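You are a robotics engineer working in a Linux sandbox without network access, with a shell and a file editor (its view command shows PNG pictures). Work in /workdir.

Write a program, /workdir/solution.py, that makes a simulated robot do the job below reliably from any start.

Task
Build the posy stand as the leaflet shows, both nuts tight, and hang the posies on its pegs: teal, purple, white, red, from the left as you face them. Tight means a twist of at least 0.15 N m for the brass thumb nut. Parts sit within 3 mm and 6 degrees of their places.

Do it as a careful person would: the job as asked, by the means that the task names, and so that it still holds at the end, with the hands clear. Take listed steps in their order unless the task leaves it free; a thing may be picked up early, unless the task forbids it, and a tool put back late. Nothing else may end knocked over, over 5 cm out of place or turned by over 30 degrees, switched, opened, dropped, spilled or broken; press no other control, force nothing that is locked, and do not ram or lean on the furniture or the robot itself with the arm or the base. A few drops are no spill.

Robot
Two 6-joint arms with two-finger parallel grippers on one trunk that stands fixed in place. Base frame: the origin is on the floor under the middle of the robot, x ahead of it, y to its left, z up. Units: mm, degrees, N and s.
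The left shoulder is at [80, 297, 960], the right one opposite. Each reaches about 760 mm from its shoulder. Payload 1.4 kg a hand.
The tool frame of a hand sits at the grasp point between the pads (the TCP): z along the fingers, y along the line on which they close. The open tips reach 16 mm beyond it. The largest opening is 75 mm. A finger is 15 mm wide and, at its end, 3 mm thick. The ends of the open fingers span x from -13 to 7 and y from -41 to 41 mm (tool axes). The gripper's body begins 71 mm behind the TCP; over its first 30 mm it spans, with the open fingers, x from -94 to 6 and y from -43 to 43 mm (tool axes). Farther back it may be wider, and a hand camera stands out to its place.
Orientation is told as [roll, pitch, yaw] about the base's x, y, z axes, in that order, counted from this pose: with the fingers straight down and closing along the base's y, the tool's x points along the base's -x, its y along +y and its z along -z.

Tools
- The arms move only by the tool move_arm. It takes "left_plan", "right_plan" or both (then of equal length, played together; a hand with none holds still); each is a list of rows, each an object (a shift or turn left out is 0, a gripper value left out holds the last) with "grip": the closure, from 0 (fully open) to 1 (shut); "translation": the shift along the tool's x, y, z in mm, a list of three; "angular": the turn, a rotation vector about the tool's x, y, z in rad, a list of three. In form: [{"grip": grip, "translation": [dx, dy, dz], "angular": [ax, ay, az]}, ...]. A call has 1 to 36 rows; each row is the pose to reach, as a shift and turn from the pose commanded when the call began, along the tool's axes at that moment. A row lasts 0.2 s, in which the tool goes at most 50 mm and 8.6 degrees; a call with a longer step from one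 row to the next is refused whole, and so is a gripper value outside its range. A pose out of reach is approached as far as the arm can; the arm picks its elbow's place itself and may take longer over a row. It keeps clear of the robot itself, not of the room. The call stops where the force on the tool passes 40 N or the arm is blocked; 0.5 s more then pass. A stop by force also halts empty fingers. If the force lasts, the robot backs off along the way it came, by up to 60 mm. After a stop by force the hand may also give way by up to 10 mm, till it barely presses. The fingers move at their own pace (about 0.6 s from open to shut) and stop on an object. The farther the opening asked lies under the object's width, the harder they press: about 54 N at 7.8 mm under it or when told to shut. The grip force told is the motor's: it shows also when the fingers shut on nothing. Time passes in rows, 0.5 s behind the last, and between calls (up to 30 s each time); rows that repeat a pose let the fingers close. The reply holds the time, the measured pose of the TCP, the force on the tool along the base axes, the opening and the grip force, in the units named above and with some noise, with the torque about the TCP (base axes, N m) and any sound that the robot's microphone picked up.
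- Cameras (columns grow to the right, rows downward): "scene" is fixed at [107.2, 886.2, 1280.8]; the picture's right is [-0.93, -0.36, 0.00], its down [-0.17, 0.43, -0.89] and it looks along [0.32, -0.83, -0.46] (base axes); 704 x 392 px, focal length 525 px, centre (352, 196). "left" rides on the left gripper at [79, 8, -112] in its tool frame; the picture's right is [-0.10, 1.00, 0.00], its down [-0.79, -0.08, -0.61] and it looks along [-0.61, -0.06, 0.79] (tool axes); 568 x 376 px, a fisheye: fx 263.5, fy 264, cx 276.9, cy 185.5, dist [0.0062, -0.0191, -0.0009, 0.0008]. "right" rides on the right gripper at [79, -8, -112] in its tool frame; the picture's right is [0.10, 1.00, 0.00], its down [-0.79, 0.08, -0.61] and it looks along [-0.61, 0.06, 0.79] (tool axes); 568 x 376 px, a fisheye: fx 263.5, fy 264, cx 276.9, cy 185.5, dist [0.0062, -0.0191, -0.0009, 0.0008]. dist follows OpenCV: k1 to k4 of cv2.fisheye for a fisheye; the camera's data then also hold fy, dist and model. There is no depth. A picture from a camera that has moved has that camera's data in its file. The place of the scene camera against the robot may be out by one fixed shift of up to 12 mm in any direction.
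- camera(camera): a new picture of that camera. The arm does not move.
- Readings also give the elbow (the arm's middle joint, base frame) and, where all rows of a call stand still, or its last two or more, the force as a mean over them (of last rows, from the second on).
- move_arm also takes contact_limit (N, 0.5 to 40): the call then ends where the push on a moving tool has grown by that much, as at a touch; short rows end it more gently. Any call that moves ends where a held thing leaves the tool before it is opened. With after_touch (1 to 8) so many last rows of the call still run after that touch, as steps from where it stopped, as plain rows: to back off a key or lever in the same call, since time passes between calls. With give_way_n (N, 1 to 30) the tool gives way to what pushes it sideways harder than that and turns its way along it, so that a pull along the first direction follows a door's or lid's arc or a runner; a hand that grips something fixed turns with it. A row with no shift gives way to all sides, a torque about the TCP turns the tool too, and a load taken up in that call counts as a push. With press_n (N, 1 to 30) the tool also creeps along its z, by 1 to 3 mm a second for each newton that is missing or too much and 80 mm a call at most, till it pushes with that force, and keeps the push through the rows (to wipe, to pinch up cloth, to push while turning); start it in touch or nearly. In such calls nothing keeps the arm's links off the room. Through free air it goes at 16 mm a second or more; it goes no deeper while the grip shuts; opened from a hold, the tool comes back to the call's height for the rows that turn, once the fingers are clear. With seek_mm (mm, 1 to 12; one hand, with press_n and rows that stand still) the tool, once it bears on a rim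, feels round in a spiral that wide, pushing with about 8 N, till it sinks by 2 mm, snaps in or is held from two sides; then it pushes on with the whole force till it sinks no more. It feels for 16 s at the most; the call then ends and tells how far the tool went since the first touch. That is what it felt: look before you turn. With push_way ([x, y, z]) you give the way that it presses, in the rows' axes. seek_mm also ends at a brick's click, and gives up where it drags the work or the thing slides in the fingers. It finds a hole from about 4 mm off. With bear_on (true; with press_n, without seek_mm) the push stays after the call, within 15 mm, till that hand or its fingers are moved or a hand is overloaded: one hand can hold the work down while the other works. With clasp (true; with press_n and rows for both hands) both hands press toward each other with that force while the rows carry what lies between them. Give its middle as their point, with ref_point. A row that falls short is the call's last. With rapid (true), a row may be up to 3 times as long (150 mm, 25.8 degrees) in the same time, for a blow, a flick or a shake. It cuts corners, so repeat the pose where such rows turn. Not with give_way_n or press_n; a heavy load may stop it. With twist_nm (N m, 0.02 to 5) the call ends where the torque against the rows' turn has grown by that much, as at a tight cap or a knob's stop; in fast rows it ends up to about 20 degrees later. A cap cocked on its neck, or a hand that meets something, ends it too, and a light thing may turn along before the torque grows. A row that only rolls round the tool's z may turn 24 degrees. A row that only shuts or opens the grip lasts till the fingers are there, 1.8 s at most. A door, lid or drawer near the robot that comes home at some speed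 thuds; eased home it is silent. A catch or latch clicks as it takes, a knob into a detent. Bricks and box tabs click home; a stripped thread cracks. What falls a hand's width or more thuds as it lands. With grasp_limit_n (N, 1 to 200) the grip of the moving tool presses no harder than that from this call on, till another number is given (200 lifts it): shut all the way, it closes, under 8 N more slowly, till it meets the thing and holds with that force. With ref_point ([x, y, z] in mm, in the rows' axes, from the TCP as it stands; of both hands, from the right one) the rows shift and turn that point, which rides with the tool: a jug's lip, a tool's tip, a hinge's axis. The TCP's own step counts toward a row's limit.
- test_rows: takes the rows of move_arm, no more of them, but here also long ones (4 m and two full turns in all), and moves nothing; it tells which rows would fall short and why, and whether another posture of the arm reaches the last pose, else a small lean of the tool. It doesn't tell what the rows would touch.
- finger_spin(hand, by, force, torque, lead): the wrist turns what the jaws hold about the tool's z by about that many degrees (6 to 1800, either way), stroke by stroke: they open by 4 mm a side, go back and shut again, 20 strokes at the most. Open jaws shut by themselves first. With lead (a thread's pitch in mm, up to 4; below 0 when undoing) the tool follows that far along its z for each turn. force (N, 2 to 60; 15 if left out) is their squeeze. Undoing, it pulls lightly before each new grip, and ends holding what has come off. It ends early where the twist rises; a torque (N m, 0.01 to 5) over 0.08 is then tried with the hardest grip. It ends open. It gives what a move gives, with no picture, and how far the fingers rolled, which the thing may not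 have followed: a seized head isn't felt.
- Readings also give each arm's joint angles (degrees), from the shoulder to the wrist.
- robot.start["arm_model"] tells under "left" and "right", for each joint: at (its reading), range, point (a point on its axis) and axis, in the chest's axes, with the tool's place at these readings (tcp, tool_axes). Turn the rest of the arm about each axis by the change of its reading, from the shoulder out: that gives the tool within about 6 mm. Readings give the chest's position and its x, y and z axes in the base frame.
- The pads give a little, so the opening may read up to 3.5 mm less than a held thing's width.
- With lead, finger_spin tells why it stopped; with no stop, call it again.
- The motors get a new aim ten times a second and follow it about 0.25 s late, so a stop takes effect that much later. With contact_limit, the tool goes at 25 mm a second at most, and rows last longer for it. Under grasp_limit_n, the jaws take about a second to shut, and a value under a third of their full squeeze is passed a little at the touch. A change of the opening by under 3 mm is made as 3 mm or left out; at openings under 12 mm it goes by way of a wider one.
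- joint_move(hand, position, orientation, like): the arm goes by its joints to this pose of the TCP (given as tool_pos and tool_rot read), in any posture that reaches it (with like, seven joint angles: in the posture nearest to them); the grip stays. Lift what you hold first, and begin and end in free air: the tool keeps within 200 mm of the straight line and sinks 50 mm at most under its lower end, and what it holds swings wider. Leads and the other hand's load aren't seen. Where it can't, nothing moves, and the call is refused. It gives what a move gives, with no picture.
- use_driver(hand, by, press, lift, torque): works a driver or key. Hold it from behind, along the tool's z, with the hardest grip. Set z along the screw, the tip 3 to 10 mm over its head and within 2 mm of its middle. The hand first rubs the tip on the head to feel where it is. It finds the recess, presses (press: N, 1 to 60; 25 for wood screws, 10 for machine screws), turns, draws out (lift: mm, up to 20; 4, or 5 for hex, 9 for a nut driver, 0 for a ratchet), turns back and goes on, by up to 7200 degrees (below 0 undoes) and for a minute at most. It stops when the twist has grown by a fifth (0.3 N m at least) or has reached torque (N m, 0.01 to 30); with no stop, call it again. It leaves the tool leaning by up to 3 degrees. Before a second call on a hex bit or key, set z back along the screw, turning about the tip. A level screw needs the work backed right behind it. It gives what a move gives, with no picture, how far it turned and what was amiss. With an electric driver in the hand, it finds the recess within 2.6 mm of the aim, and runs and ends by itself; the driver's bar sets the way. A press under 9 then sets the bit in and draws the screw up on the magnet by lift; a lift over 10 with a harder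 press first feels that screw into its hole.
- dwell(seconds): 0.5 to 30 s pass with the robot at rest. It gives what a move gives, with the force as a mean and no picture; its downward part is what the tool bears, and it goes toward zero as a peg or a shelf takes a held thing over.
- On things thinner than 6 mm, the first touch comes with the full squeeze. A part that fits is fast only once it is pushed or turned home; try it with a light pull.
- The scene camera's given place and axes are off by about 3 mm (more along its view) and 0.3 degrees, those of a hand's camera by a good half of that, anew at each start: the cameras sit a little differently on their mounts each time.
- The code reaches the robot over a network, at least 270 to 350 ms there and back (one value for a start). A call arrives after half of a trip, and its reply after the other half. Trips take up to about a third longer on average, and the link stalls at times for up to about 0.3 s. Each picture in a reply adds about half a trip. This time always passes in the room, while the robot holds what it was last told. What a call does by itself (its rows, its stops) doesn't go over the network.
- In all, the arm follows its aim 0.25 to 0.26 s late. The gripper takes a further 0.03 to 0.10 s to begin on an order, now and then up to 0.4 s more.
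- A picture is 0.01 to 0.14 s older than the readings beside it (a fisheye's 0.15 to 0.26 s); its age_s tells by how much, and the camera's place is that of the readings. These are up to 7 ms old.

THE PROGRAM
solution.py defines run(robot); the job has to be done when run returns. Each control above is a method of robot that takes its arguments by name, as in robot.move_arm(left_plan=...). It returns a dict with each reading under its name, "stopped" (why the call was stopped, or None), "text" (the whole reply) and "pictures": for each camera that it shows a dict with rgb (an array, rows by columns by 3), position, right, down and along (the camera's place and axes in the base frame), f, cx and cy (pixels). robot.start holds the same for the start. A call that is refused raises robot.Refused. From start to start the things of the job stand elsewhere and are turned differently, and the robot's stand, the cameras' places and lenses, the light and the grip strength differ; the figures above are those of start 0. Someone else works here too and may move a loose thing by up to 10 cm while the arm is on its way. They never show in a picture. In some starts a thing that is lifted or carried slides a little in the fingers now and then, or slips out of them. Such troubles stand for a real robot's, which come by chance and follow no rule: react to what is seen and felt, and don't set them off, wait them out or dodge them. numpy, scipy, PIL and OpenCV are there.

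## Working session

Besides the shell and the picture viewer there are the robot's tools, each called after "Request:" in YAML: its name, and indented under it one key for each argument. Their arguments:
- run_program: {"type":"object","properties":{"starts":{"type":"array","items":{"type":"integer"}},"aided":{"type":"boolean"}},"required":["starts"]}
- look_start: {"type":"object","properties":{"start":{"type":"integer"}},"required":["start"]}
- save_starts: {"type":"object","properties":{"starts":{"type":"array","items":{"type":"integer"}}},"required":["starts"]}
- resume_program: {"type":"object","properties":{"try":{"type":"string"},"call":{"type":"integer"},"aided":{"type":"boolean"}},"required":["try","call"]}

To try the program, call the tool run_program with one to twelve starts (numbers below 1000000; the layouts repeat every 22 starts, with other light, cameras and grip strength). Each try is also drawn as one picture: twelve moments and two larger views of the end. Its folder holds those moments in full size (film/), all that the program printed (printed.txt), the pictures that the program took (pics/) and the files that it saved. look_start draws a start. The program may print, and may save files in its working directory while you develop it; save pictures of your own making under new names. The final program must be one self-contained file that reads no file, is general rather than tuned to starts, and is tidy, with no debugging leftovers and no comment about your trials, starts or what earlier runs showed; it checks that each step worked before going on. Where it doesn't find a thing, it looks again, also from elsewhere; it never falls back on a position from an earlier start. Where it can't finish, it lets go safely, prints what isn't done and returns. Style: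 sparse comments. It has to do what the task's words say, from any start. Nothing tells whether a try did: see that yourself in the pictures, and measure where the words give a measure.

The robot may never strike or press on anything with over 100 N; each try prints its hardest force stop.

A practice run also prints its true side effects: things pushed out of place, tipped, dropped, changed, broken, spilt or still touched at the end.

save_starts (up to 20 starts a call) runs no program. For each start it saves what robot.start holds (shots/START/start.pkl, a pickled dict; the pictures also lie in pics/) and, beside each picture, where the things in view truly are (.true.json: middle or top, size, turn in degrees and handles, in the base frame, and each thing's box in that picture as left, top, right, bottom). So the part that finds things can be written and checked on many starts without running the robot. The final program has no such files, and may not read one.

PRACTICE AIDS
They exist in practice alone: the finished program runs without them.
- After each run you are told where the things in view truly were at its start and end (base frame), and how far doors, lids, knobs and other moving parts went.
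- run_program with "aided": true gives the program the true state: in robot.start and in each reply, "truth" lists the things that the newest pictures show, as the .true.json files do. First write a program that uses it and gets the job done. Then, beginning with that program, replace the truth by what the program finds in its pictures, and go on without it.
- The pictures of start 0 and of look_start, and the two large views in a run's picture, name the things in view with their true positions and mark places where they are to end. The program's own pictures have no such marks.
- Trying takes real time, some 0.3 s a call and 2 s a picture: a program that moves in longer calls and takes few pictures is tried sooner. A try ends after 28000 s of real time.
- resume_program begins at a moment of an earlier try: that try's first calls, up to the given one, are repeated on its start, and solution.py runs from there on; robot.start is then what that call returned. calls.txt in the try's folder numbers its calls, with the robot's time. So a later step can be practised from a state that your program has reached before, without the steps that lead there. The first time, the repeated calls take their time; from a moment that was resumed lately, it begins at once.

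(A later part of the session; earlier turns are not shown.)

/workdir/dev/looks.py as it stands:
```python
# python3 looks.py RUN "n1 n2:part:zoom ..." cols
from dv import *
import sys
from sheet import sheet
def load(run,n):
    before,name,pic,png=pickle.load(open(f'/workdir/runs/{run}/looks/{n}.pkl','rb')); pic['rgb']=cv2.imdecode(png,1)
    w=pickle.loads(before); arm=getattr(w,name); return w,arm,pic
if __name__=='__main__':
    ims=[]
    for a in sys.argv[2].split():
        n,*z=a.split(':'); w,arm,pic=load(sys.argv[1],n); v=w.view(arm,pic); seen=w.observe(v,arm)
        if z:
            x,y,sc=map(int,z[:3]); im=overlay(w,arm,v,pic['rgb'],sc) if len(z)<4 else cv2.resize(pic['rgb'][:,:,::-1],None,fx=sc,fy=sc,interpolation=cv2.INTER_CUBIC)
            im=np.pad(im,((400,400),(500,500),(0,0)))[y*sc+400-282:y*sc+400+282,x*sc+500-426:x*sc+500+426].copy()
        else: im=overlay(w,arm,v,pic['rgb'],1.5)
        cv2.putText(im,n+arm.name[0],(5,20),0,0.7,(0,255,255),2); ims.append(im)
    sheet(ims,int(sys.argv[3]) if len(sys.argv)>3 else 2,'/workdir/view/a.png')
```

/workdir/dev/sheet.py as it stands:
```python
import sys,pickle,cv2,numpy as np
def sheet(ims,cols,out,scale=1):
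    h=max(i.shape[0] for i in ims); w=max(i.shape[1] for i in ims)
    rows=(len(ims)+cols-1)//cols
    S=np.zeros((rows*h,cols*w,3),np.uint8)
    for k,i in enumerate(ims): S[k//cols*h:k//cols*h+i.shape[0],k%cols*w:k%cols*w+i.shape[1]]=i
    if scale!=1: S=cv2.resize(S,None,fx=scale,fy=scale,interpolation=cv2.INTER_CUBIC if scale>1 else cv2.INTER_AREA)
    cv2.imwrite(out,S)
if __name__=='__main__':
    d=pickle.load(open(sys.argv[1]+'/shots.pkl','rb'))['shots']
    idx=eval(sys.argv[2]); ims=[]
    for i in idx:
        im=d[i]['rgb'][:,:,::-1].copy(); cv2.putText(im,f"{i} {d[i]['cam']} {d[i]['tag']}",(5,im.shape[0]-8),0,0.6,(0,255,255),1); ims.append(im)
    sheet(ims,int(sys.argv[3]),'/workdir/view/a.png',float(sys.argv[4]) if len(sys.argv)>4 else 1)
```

```bash
cd /workdir/dev; tail -n +42 ../runs/009_start4/log.txt | cut -c1-200; python3 looks.py 009_start4 "60 61 78 79"
```

```text
[32 102] MARK survey
[32 102] > over_socket post 1
[32 102] > post_options post 1
[32 102] > fetch post
[32 102] > find post
[32 102] > relocate post
[32 102] > pick left post
[33 110]   play left 2 [ 270.7  386.7 1009.5    0.1  -10.    19.4] lag [ 0.12 -0.23  0.17  0.02 -0.02 -0.1 ] F [-0.1 -0.5 -0.4] w 44.8
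[34 115]   play left 19 [472.  199.6 806.6   0.   -0.   -4.5] lag [-0.07  0.33 -0.15 -0.09  0.06 -0.12] F [-1.5 -0.5 -0.1] w 44.8
[34 115] > confirm left post
[35 115] look left base+0.78/0.40 rail+0.75/0.63 post+0.92/0.81 post+0.94/0.77 teal!0.50/0.61 red!0.56/0.60 0.5s
[36 117]   play left 2 [471.8 199.8 806.4   0.1   0.1  -4.5] lag [-0.07  0.33 -0.15 -0.09  0.06 -0.12] F [-1.   0.5 -0.1] w 44.8
[37 119]   play left 5 [473.7 199.9 789.9   0.1  -0.1  -4.4] lag [-0.15  0.3   0.15 -0.2  -0.03  0.04] F [-0.6  0.3  0.4] w 44.8
[38 120]   play left 2 [472.5 199.2 786.8   0.1   0.2  -4.7] lag [-0.12  0.05  0.34 -0.33 -0.05 -0.03] F [-0.7  1.   0.2] w 44.8
[39 122]   play left 7 [473.2 199.5 762.3   0.1  -0.1  -4.6] lag [-0.08  0.26  0.06 -0.16 -0.02 -0.1 ] F [-0.2  0.6  0.4] w 44.8
[40 123]   play left 2 [472.1 199.2 759.4   0.1   0.   -4.6] lag [-0.07  0.35 -0.26  0.1  -0.05 -0.04] F [-2.9  0.5  0.5] w 44.8
[41 125]   play left 2 [472.  199.3 759.    0.1   0.1  -4.6] lag [-0.08  0.24 -0.14 -0.01 -0.04 -0.05] F [-0.1  0.8  1. ] w 21.2
[41 125] > seize left post
[42 128]   play left 9 [470.8 199.6 797.7   0.2   0.7  -4.6] lag [ 0.   -0.84 -0.    0.22  0.01 -0.09] F [ 0.1  0.4 -0.6] w 21.2
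[42 128] > put_down left
[43 132]   play left 15 [380.5 182.7 800.8   0.2   0.4  29.8] lag [-0.3  -0.6   0.04  0.07  0.14 -0.59] F [ 0.4  0.  -0.9] w 21.2
[43 132] > check_hold left
[44 132] look left base+0.68/0.40 rail+0.87/0.57 post+0.84/0.51 0.4s
[45 134]   play left 6 [382.2 181.6 769.1  -0.    0.1  30. ] lag [-0.35  0.03  0.11 -0.07  0.15 -0.5 ] F [0.4 0.  0.2] w 21.2
[46 137]   play left 7 [381.8 180.7 759.1  -0.    0.1  30. ] lag [-0.21  0.08  0.04 -0.04  0.17 -0.36] F [-0.4  0.  -0.4] w 21.2
[46 137] > let_go left 34
[47 138]   play left 2 [381.9 180.7 759.1  -0.    0.1  30. ] lag [-0.21  0.06  0.07 -0.05  0.17 -0.36] F [ 0.2 -0.5  0.4] w 34.4
[48 140]   play left 7 [380.9 180.7 802.    0.1   0.3  30.1] lag [-0.05 -0.42 -0.13  0.14  0.07 -0.09] F [ 1.2  0.8 -0.8] w 34.4
[48 140] > find post
[48 140] > pick left post
[49 142]   play left 2 [381.5 181.1 803.2  -0.1   0.1  30.1] lag [-0.13 -0.14 -0.25  0.26  0.07 -0.17] F [ 0.8  0.  -1.2] w 45.2
[50 145]   play left 9 [393.1 185.9 806.9   0.1  20.6  30.2] lag [ 0.26  0.29 -0.47  0.36 -0.13  0.32] F [-0.4 -0.3  0.6] w 45.2
[50 145] > confirm left post
[51 145] look left base+0.86/0.48 rail+0.88/0.62 post+0.95/0.72 0.6s
[52 147]   play left 2 [394.3 184.6 807.1   0.1  20.5  29.9] lag [ 0.26  0.29 -0.47  0.36 -0.13  0.32] F [-0.4 -0.4  0.2] w 45.2
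[53 148]   play left 4 [394.6 186.5 791.2   0.1  20.6  30.1] lag [ 0.26  0.12  0.29 -0.17 -0.22  0.22] F [-0.1 -0.1  0.6] w 45.2
[54 150]   play left 2 [393.1 188.4 789.8   0.1  21.   29.9] lag [ 0.18  0.06  0.37 -0.37 -0.31  0.02] F [-0.7 -0.5 -0.4] w 45.2
[55 152]   play left 8 [394.7 188.2 764.3   0.1  21.1  30. ] lag [-0.03 -0.27  0.83 -0.83 -0.06 -0.24] F [-0.8 -0.3  0. ] w 45.2
[56 154]   play left 2 [391.5 187.9 759.4   0.1  20.9  30.2] lag [ 0.03 -0.15 -0.05 -0.01 -0.12 -0.03] F [-0.9  0.1 -0.3] w 45.2
[57 155]   play left 2 [393.  187.5 760.4   0.   20.9  30.1] lag [ 0.08 -0.2  -0.04  0.08 -0.13  0.05] F [-0.2 -0.6 -0.4] w 45.2
[58 156]   play left 2 [394.7 187.5 761.3   0.   20.8  30.1] lag [ 0.08 -0.26  0.4  -0.14 -0.25  0.09] F [ 0.3  0.6 -0.1] w 21.2
[58 156] > seize left post
[59 159]   play left 9 [393.8 188.6 802.1   0.1  21.   30.3] lag [-0.15 -0.43 -0.5   0.67  0.07 -0.1 ] F [-2.4 -0.4  0. ] w 21.2
[61 173]   play left 47 [ 582.9 -134.2  889.5   -2.3  -68.6  -78.3] lag [-0.19  0.2  -1.1   0.1  -0.43  0.28] F [-0.6 -0.2 -0.7] w 21.2
[61 173] > watch left
[62 174]   play right 2 [ 270.5 -389.6 1009.2   -0.2   -9.9  -19.6] lag [-0.18 -0.1  -0.15  0.14  0.14  0.18] F [ 0.2  0.2 -0.3] w 0.0
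[63 178]   play right 17 [ 515.9 -228.6  823.    19.7  -10.4  -46.8] lag [ 0.16  0.15 -0.02 -0.34  0.01  0.18] F [ 0.7 -0.5  0.2] w 0.0
[63 178] > check_hold left right
[64 178] look left teal!0.75/0.69 purple!0.60/0.63 0.4s
[65 178] look right base+0.85/0.41 post+0.86/0.57 teal+0.98/0.95 red+0.94/0.85 0.5s
[66 183]   play left 8 [ 583.3 -136.9  859.9   -1.8  -68.6  -79.2] lag [-0.27  0.15 -0.69 -0.36 -0.29  0.15] F [ 7.3 -2.8 -1.3] w 21.2
[67 184]   play left 2 [ 582.1 -141.3  860.1   -0.4  -69.   -80.9] lag [-0.09  0.02 -0.69 -0.04 -0.4   0.28] F [ 3.6 -2.2 -1. ] w 21.2
[68 185]   play left 2 [ 582.1 -140.8  859.5   -0.5  -69.   -80.7] lag [-0.    0.1  -1.18  0.46 -0.57  0.5 ] F [ 1.2  0.5 -0.5] w 21.2
[69 187]   play left 2 [ 582.8 -140.2  861.3   -0.6  -68.8  -80.9] lag [-0.02 -0.43  0.21 -0.84 -0.47  0.23] F [-5.   2.3  1. ] w 21.2
[70 187] look left base+0.78/0.60 rail+1.00/1.00 post+0.88/0.57 teal+0.67/0.64 purple!0.47/0.48 white+0.60/0.58 red+0.85/0.77 0.5s
[71 187] look right base+0.81/0.39 post+0.95/0.80 teal+1.00/1.00 red+1.00/1.00 0.2s
[71 187] off [23.81 -1.34 -0.99  0.17  0.15  0.04]
[72 190]   play left 2 [ 580.9 -140.   861.2    0.2  -69.2  -81.8] lag [ 0.02  0.06 -0.72 -0.12 -0.48  0.35] F [ 4.8 -2.2 -1.1] w 21.2
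[73 191]   play left 2 [ 581.1 -139.7  860.2   -0.1  -69.1  -81.7] lag [ 0.03  0.24 -1.16 -0.01 -0.46  0.26] F [-3.4  1.6  0.6] w 21.2
[74 192]   play left 2 [ 582.1 -140.3  860.9    0.1  -69.2  -81.8] lag [ 0.05  0.15 -0.95 -0.01 -0.52  0.31] F [-0.3  0.1  0. ] w 21.2
[75 194]   play left 2 [ 582.1 -140.3  860.9    0.1  -69.2  -81.8] lag [ 0.07  0.1  -0.85 -0.   -0.57  0.33] F [-0.3  0.4 -0.8] w 21.2
[76 195]   play left 2 [ 582.1 -140.3  860.9    0.1  -69.2  -81.8] lag [ 0.08  0.05 -0.74  0.01 -0.62  0.36] F [-1.4  0.1 -0.4] w 21.2
[77 196]   play left 2 [ 581.7 -139.8  859.7   -0.1  -69.1  -81.6] lag [ 0.09  0.15 -1.14  0.23 -0.69  0.36] F [ 0.6  0.5 -0.1] w 21.2
[78 196] look left base+0.78/0.60 rail+1.00/1.00 post+0.81/0.49 teal+0.65/0.62 purple!0.45/0.46 white+0.67/0.61 red+0.96/0.87 0.4s
[79 196] look right base+0.82/0.40 post+0.91/0.87 teal+1.00/1.00 red+0.98/0.96 0.3s
[79 196] off [21.84 -1.45 -1.45  0.17  0.01  0.13]
[79 196] MARK over
[79 196] END cpu 32Traceback (most recent call last):
  File "/workdir/dev/looks.py", line 11, in <module>
    n,*z=a.split(':'); w,arm,pic=load(sys.argv[1],n); v=w.view(arm,pic); seen=w.observe(v,arm)
                                 ~~~~^^^^^^^^^^^^^^^
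  File "/workdir/dev/looks.py", line 6, in load
    before,name,pic,png=pickle.load(open(f'/workdir/runs/{run}/looks/{n}.pkl','rb')); pic['rgb']=cv2.imdecode(png,1)
                                    ~~~~^^^^^^^^^^^^^^^^^^^^^^^^^^^^^^^^^^^^^^^^^^^
FileNotFoundError: [Errno 2] No such file or directory: '/workdir/runs/009_start4/looks/60.pkl'
```

View /workdir/runs/009_start4/film.png

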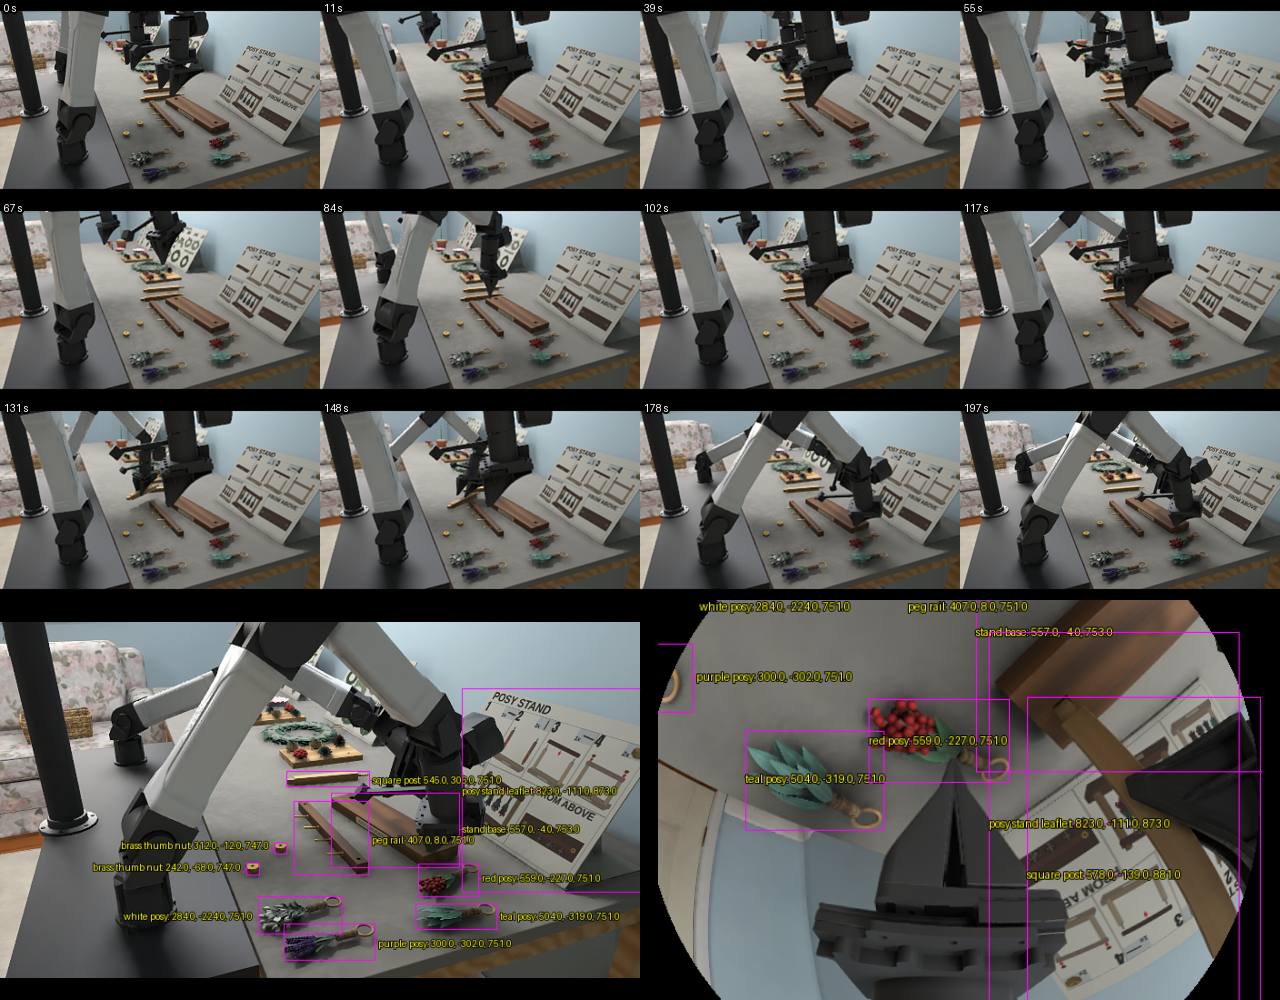

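```bash
cd /workdir; ls; ls dev dev/src runs; wc -l dev/src/*.py; cat solution.py
```

```text
dev
pics
runs
shots
solution.py
start0
view
dev:
__pycache__
a.log
b.log
ba0.py
ba1.py
ba2.py
build.py
cal_006_start1.pkl
cal_006_start19.pkl
cal_006_start4.pkl
cal_006_start9.pkl
cam.py
dv.py
edit.py
fit0.py
fit1.py
geo.py
harness.py
kin.py
kin2.py
kin3.py
kin4.py
lay.py
looks.py
posy.py
rb.py
sheet.py
src
t1.py
t2.py
t3.py
t4.py
t5.py
t6.py
t7.py
t8.py
t9.py

dev/src:
__pycache__
a_geometry.py
b_shapes.py
c_vision.py
d_filter.py
e_search.py
f_motion.py
g_handling.py
h_job.py

runs:
003_start7
004_start0
005_start0
006_start1
006_start19
006_start4
006_start9
007_start22
008_start22
009_start4
  177 dev/src/a_geometry.py
  145 dev/src/b_shapes.py
  185 dev/src/c_vision.py
  160 dev/src/d_filter.py
  176 dev/src/e_search.py
  203 dev/src/f_motion.py
  219 dev/src/g_handling.py
   48 dev/src/h_job.py
 1313 total
import sys; sys.path.insert(0,'/workdir/dev')
from harness import *
import harness as H
def run(robot):
    job=begin(robot); w=job.world
    try:
        job.survey(); mark(job,'survey')
        side=int(np.sign(-w.base.pose[1,0])); post=min(w.posts,key=lambda p:p.pose[1,3])
        arm,watchers,seat,above=job.over_socket(post,side)
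        def off(): return nudge_of(inv(w.base.pose@seat)@post.pose)/scatter(1,1)
        job.line(arm,above(4),8)
        for i in range(2):
            job.settle(arm,above(3),0.35,place(post.offset),height=0.3)
            for e in (arm,)+watchers: job.look(e)
            say('off',off())
        mark(job,'over',side=side,seat=seat,post=post,arm=arm)
    finally: end()
```

```bash
cd /workdir/dev; cat src/a_geometry.py src/b_shapes.py
```

```text
"""Builds the posy stand and hangs the posies on it.

Edge models of the parts are fitted to the hand cameras' pictures. One Kalman filter holds the
parts' poses and the arms' calibration, and all moves are planned on that estimate.
Lengths are in mm; poses are 4x4 matrices, singly or in stacks.
"""
from functools import lru_cache
from itertools import product
from types import SimpleNamespace

import cv2
import numpy as np
from numpy.linalg import inv, norm
from scipy.spatial.transform import Rotation

X, Y, Z = np.eye(3)
DEG = np.pi / 180
TABLE = 740.0


# Geometry

def unit(v):
    return v / np.maximum(norm(v, axis=-1, keepdims=True), 1e-12)


def pose(R=np.eye(3), p=(0, 0, 0)):
    T = np.tile(np.eye(4), np.broadcast_shapes(np.shape(R)[:-2], np.shape(p)[:-1]) + (1, 1))
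    T[..., :3, :3], T[..., :3, 3] = R, p
    return T


def shift(x=0.0, y=0.0, z=0.0):
    return pose(p=np.stack(np.broadcast_arrays(x, y, z), -1))


def spin(axis, degrees):
    K, a = np.cross(np.eye(3), axis), np.asarray(degrees)[..., None, None] * DEG
    return pose(np.eye(3) + np.sin(a) * K + (1 - np.cos(a)) * (K @ K))


def about(point, axis, degrees):
    return pose(p=point) @ spin(axis, degrees) @ pose(p=-np.asarray(point))


def place(T):
    return T[..., :3, 3]


def carry(T, points):
    origin = place(T)[..., None, :] if np.ndim(points) > 1 else place(T)
    return np.asarray(points, float) @ np.swapaxes(T[..., :3, :3], -1, -2) + origin


def nudge(d):
    d = np.array(d, float)
    return pose(Rotation.from_rotvec(d[..., 3:]).as_matrix(), d[..., :3])


def nudge_of(T):
    return np.concatenate([place(T), Rotation.from_matrix(T[..., :3, :3]).as_rotvec()], -1)


def twists(T):
    """Maps small motions in the frame T to twists about the world's origin."""
    A = np.zeros((6, 6))
    A[:3, :3] = A[3:, 3:] = T[:3, :3]
    A[:3, 3:] = np.cross(place(T), T[:3, :3].T).T
    return A


def blend(A, B, shares):
    return A @ nudge(np.multiply.outer(shares, nudge_of(inv(A) @ B)))


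def gap(A, B):
    """Distance and angle in degrees between two poses."""
    d = nudge_of(inv(A) @ B)
    return norm(d[..., :3], axis=-1), norm(d[..., 3:], axis=-1) / DEG


def yaw_of(T):
    return np.arctan2(T[..., 1, 0], T[..., 0, 0]) / DEG


def wrap(degrees, period=360.0):
    return (degrees + period / 2) % period - period / 2


def hand_pose(p, yaw=0.0, pitch=0.0, roll=0.0):
    return pose(p=p) @ spin(Z, yaw) @ spin(Y, pitch) @ spin(X, roll) @ spin(Y, 180)


def scatter(mm, degrees):
    return np.r_[np.broadcast_to(mm, 3), np.broadcast_to(degrees, 3) * DEG]


def grid(*axes):
    return np.stack(np.meshgrid(*axes, indexing="ij"), -1).reshape(-1, len(axes)).astype(float)


def box(lo, hi):
    return np.array([lo, hi], float)


def corners(bounds):
    return grid(*bounds.T)


def box_distance(points, bounds):
    d = np.maximum(bounds[0] - points, points - bounds[1])
    return norm(np.maximum(d, 0), axis=-1) + np.minimum(d.max(-1), 0)


def crosses(starts, ends, bounds, grow=0.0):
    step = ends - starts
    step = np.where(np.abs(step) < 1e-9, 1e-9, step)
    a, b = (bounds[0] - grow - starts) / step, (bounds[1] + grow - starts) / step
    enter, leave = np.minimum(a, b).max(-1), np.maximum(a, b).min(-1)
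    return (enter < leave) & (leave > 0) & (enter < 1)


class Chain:
    """Kinematics of one arm: base yaw, shoulder, elbow, wrist pitch, wrist yaw, roll."""
    LINKS = np.array([[0, 0, 0], [20, 0, 0], [0, 0, 264], [245, 0, 60], [74, 0, 0], [0, 0, 0]], float)
    AXES = np.array([Z, Y, Y, Y, Z, X])
    TOOL = shift(166.25, 0, -44) @ spin(Y, 90)
    LOW = np.array([-140, -88, -88, -88, -88, -118]) * DEG
    HIGH = np.array([140, 118, 85, 88, 88, 118]) * DEG
    MASSES = ((1, (0, 0, 132), 1.4), (2, (122, 0, 30), 1.0), (3, (37, 0, 0), 0.45),
              (4, (36, 0, 0), 0.4), (6, (-40, 0, -90), 0.7))
    STIFFNESS = np.array([80, 80, 80, 10, 10, 10]) * 1e3

    def __init__(self, root):
        self.root = np.array(root, float)

    def frames(self, q):
        T, out = pose(p=self.root), []
        for i, (link, axis) in enumerate(zip(self.LINKS, self.AXES)):
            T = T @ pose(p=link) @ spin(axis, q[..., i] / DEG)
            out.append(T)
        return np.array(out + [T @ self.TOOL])

    def tool(self, q):
        return self.frames(q)[6]

    def screws(self, frames):
        axes = np.einsum("nij,nj->ni", frames[:6, :3, :3], self.AXES)
        return np.r_[np.cross(place(frames[:6]), axes).T, axes.T]

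    def torques(self, frames, point, force):
        return self.screws(frames).T @ np.r_[force, np.cross(point, force)]

    def weights(self, q):
        """Gravity's torque on each joint in N m."""
        frames = self.frames(q)
        return sum(self.torques(frames, carry(frames[link], p), -9.81e-3 * kg * Z) * (np.arange(6) <= link)
                   for link, p, kg in self.MASSES)

    def solve(self, T):
        """Joint angles for a tool pose, and the room to the nearest limit in degrees."""
        w = carry(T, (-44, 0, -166.25)) - self.root
        yaw = np.arctan2(w[..., 1], w[..., 0])
        R = spin(Z, -yaw / DEG) @ T
        dip = np.arctan2(-R[..., 2, 2], R[..., 0, 2])
        bend = np.arcsin(np.clip(R[..., 1, 2], -1, 1))
        s, c = np.sin(dip), np.cos(dip)
        roll = np.arctan2(s * R[..., 0, 1] + c * R[..., 2, 1], -s * R[..., 0, 0] - c * R[..., 2, 0])
        r, h = np.hypot(w[..., 0], w[..., 1]) - 20 - 74 * c, w[..., 2] + 74 * s
        upper, fore, d = 264.0, np.hypot(245, 60), np.hypot(r, h)
        at_shoulder = np.arccos(np.clip((upper ** 2 + d * d - fore ** 2) / (2 * upper * d), -1, 1))
        at_elbow = np.arccos(np.clip((upper ** 2 + fore ** 2 - d * d) / (2 * upper * fore), -1, 1))
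        shoulder = np.arctan2(r, h) - at_shoulder
        elbow = np.pi / 2 - at_elbow + np.arctan2(60, 245)
        q = np.stack([yaw, shoulder, elbow, dip - shoulder - elbow, bend, roll], -1)
        room = np.minimum(q - self.LOW, self.HIGH - q).min(-1) / DEG
        return q, np.minimum(room, (upper + fore - 4 - d) / 2)


# Shapes

RIM, CREASE, HOLE = range(3)
SPAN, BASE_TOP, RAIL_TOP, NUT_TOP = 135.0, 26.0, 22.0, 14.0
TENON, SHOULDER, STUD_TIP = 19.5, 194.4, 229.5
PEGS = (-90.0, -30.0, 30.0, 90.0)
PEG_ROOT, PEG_TIP = np.array([0, -11, 11.0]), np.array([0, -44, 17.6])
RING, RING_RADIUS, RING_WIRE = 53.6, 12.3, 1.9
COLOURS = ("teal", "purple", "white", "red")


class Outline:
    """Points on a part's edges as seen from an eye, with their tangent and inward directions."""

    def __init__(self, eye):
        self.eye, self.rows, self.blocks = eye, [], []

    def add(self, points, steps, inward, sort, seen=True):
        columns = [np.broadcast_to(v, points.shape) for v in (points, steps, inward)]
        self.rows.append(np.column_stack(columns + [np.full(len(points), sort)])
                         [np.broadcast_to(seen, len(points))])

    def line(self, p, q, inward, sort, count):
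        pad = min(0.25, 3 / norm(q - p))
        self.add(p + np.outer(np.linspace(pad, 1 - pad, count), q - p), (q - p) / count, inward, sort)

    def block(self, bounds, counts, open_end=None):
        self.blocks.append(bounds)
        for a, i, j in product(range(3), (0, 1), (0, 1)):
            b, c = (a + 1) % 3, (a + 2) % 3
            p = bounds[0].copy()
            p[b], p[c] = bounds[i, b], bounds[j, c]
            q = p.copy()
            q[a] = bounds[1, a]
            faces = np.eye(3)[[b, c]] * [[2 * i - 1], [2 * j - 1]]
            facing = faces @ unit(self.eye - (p + q) / 2)
            if facing.max() > 0 and not 0 < facing.min() < 0.12 and not p[0] == q[0] == open_end:
                self.line(p, q, -faces.sum(0), CREASE if facing.min() > 0 else RIM, counts[a])

    def circle(self, count):
        a = np.arange(count) * 2 * np.pi / count
        out = np.c_[np.cos(a), np.sin(a), 0 * a]
        return out, np.cross(Z, out) * 2 * np.pi / count

    def bore(self, centre, radius):
        out, steps = self.circle(8)
        self.add(centre + radius * out, radius * steps, -out, HOLE, self.eye[2] > centre[2] + 0.3 * norm(self.eye - centre))

    def rod(self, p, q, radius, count, tip=True):
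        along = unit(q - p)
        side = unit(np.cross(along, self.eye - p))
        for s in (-1, 1):
            self.line(p + s * radius * side, q + s * radius * side, -s * side, RIM, count)
        if tip:
            facing = along @ unit(self.eye - q)
            far = unit(np.cross(side, along)) * -np.sign(facing * (np.cross(side, along) @ (self.eye - q)))
            self.add((q + 0.7 * radius * far)[None], 2 * radius * side, -along, RIM, abs(facing) < 0.8)

    def result(self):
        rows = np.vstack(self.rows)
        for bounds in self.blocks:
            rows = rows[~crosses(rows[:, :3], self.eye, bounds, -0.3)]
        return rows[:, :3], rows[:, 3:6], rows[:, 6:9], rows[:, 9].astype(int)


def draw_base(o):
    o.block(BASE.solids[0], (30, 10, 3))
    square = 7.3 * np.array([[-1, -1, 0], [1, -1, 0], [1, 1, 0], [-1, 1, 0]])
    for x, i in product((-SPAN, SPAN), range(4)):
        centre, p, q = np.array([x, 0, BASE_TOP]), square[i - 1], square[i]
        if o.eye[2] > BASE_TOP + 0.15 * norm(o.eye - centre):
            o.line(centre + p, centre + q, -p - q, HOLE, 3)


def draw_post(o):
    o.block(POST.solids[0], (22, 5, 5))
    o.block(POST.solids[1], (4, 3, 3), open_end=TENON)
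    o.rod(SHOULDER * X, STUD_TIP * X, 3.0, 6)


def draw_rail(o):
    o.block(RAIL.solids[0], (30, 4, 4))
    for x in (-SPAN, SPAN):
        o.bore(np.array([x, 0, RAIL_TOP]), 3.6)
    for x in PEGS:
        o.rod(PEG_ROOT + x * X, PEG_TIP + x * X, 2.0, 4)


def draw_nut(o):
    radius = 11.9
    out, steps = o.circle(24)
    front = out @ o.eye > radius
    for z, facing in ((NUT_TOP, o.eye[2] > NUT_TOP), (3.5, o.eye[2] < 3.5)):
        o.add(radius * out + z * Z, radius * steps, -out if facing else (NUT_TOP / 2 - z) * Z, RIM, front != facing)
    if norm(o.eye[:2]) > 0.4 * abs(o.eye[2]):
        o.rod(3.5 * Z, NUT_TOP * Z, radius, 4, tip=False)
    o.bore(NUT_TOP * Z, 2.75)


def draw_posy(o):
    out, steps = o.circle(20)
    points = RING * X + RING_RADIUS * out
    side = unit(np.cross(steps, o.eye - points))
    for s in (-1, 1):
        o.add(points + s * RING_WIRE * side, RING_RADIUS * steps, -s * side, RIM, out[:, 0] > -0.7)
    o.rod(10 * X, 38 * X, 6.0, 7, tip=False)


class Kind:
    """rest is the origin's height when the part lies; extras are the thin bits around its solids."""

    def __init__(self, name, draw, rest, width, solids, extras=()):
        self.name, self.draw, self.rest, self.width = name, draw, rest, width
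        self.solids, self.boxes = solids, solids + list(extras)
        self.cloud = np.vstack([grid(*(np.linspace(lo, hi, 2 + int((hi - lo) / 18)) for lo, hi in b.T))
                                for b in self.boxes])


BASE = Kind("base", draw_base, 0, 90, [box((-160, -45, 0), (160, 45, BASE_TOP))])
POST = Kind("post", draw_post, 11, 22,
             [box((TENON, -11, -11), (SHOULDER, 11, 11)), box((0, -7, -7), (TENON, 7, 7))],
             [box((SHOULDER, -3, -3), (STUD_TIP, 3, 3))])
RAIL = Kind("rail", draw_rail, 0, 22, [box((-152, -11, 0), (152, 11, RAIL_TOP))],
             [box((x - 2, -44, 9), (x + 2, -11, 20)) for x in PEGS])
NUT = Kind("nut", draw_nut, 0, 23, [box((-10.5, -10.5, 0), (10.5, 10.5, NUT_TOP))])
POSY = Kind("posy", draw_posy, 11, 12, [box((-69, -22, -11), (-15, 22, 11)), box((-15, -12, -9), (6, 12, 9))],
             [box((6, -6, -6), (40, 6, 6)), box((40, -14, -2), (68, 14, 2))])

# A finger's sections: z, its back edge's x, its thickness.
FINGER = np.array([[16, -8, 3], [8, -13, 3.5], [-2, -20, 5], [-12, -27, 7], [-27, -36, 14],
                   [-43, -45, 20], [-55, -53, 24], [-68, -60, 24]])
PALM = grid(np.linspace(-94, 6, 5), np.linspace(-46, 46, 7), (-61, -80, -101))
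# Balls round the rest of the arm: frame, centre, radius.
BALLS = np.array([[1, 0, 0, z, 48] for z in (0, 65, 130, 195, 264)]
                 + [[2, x, 0, 60, 42] for x in (50, 100, 150, 200, 245)]
                 + [[3, 70, 0, z, 42] for z in (0, 40)]
                 + [[6, -44, 0, z, 36] for z in (-120, -150)]
                 + [[6, x, 0, -118, 9] for x in (10, 30, 50)] + [[6, 82, 0, -118, 24]], float)


def finger(side, opening, sections=FINGER):
    return np.array([[x, side * (opening / 2 + y), z] for z, back, thick in sections
                     for x in (6, (6 + back) / 2, back) for y in (0, thick)])
```

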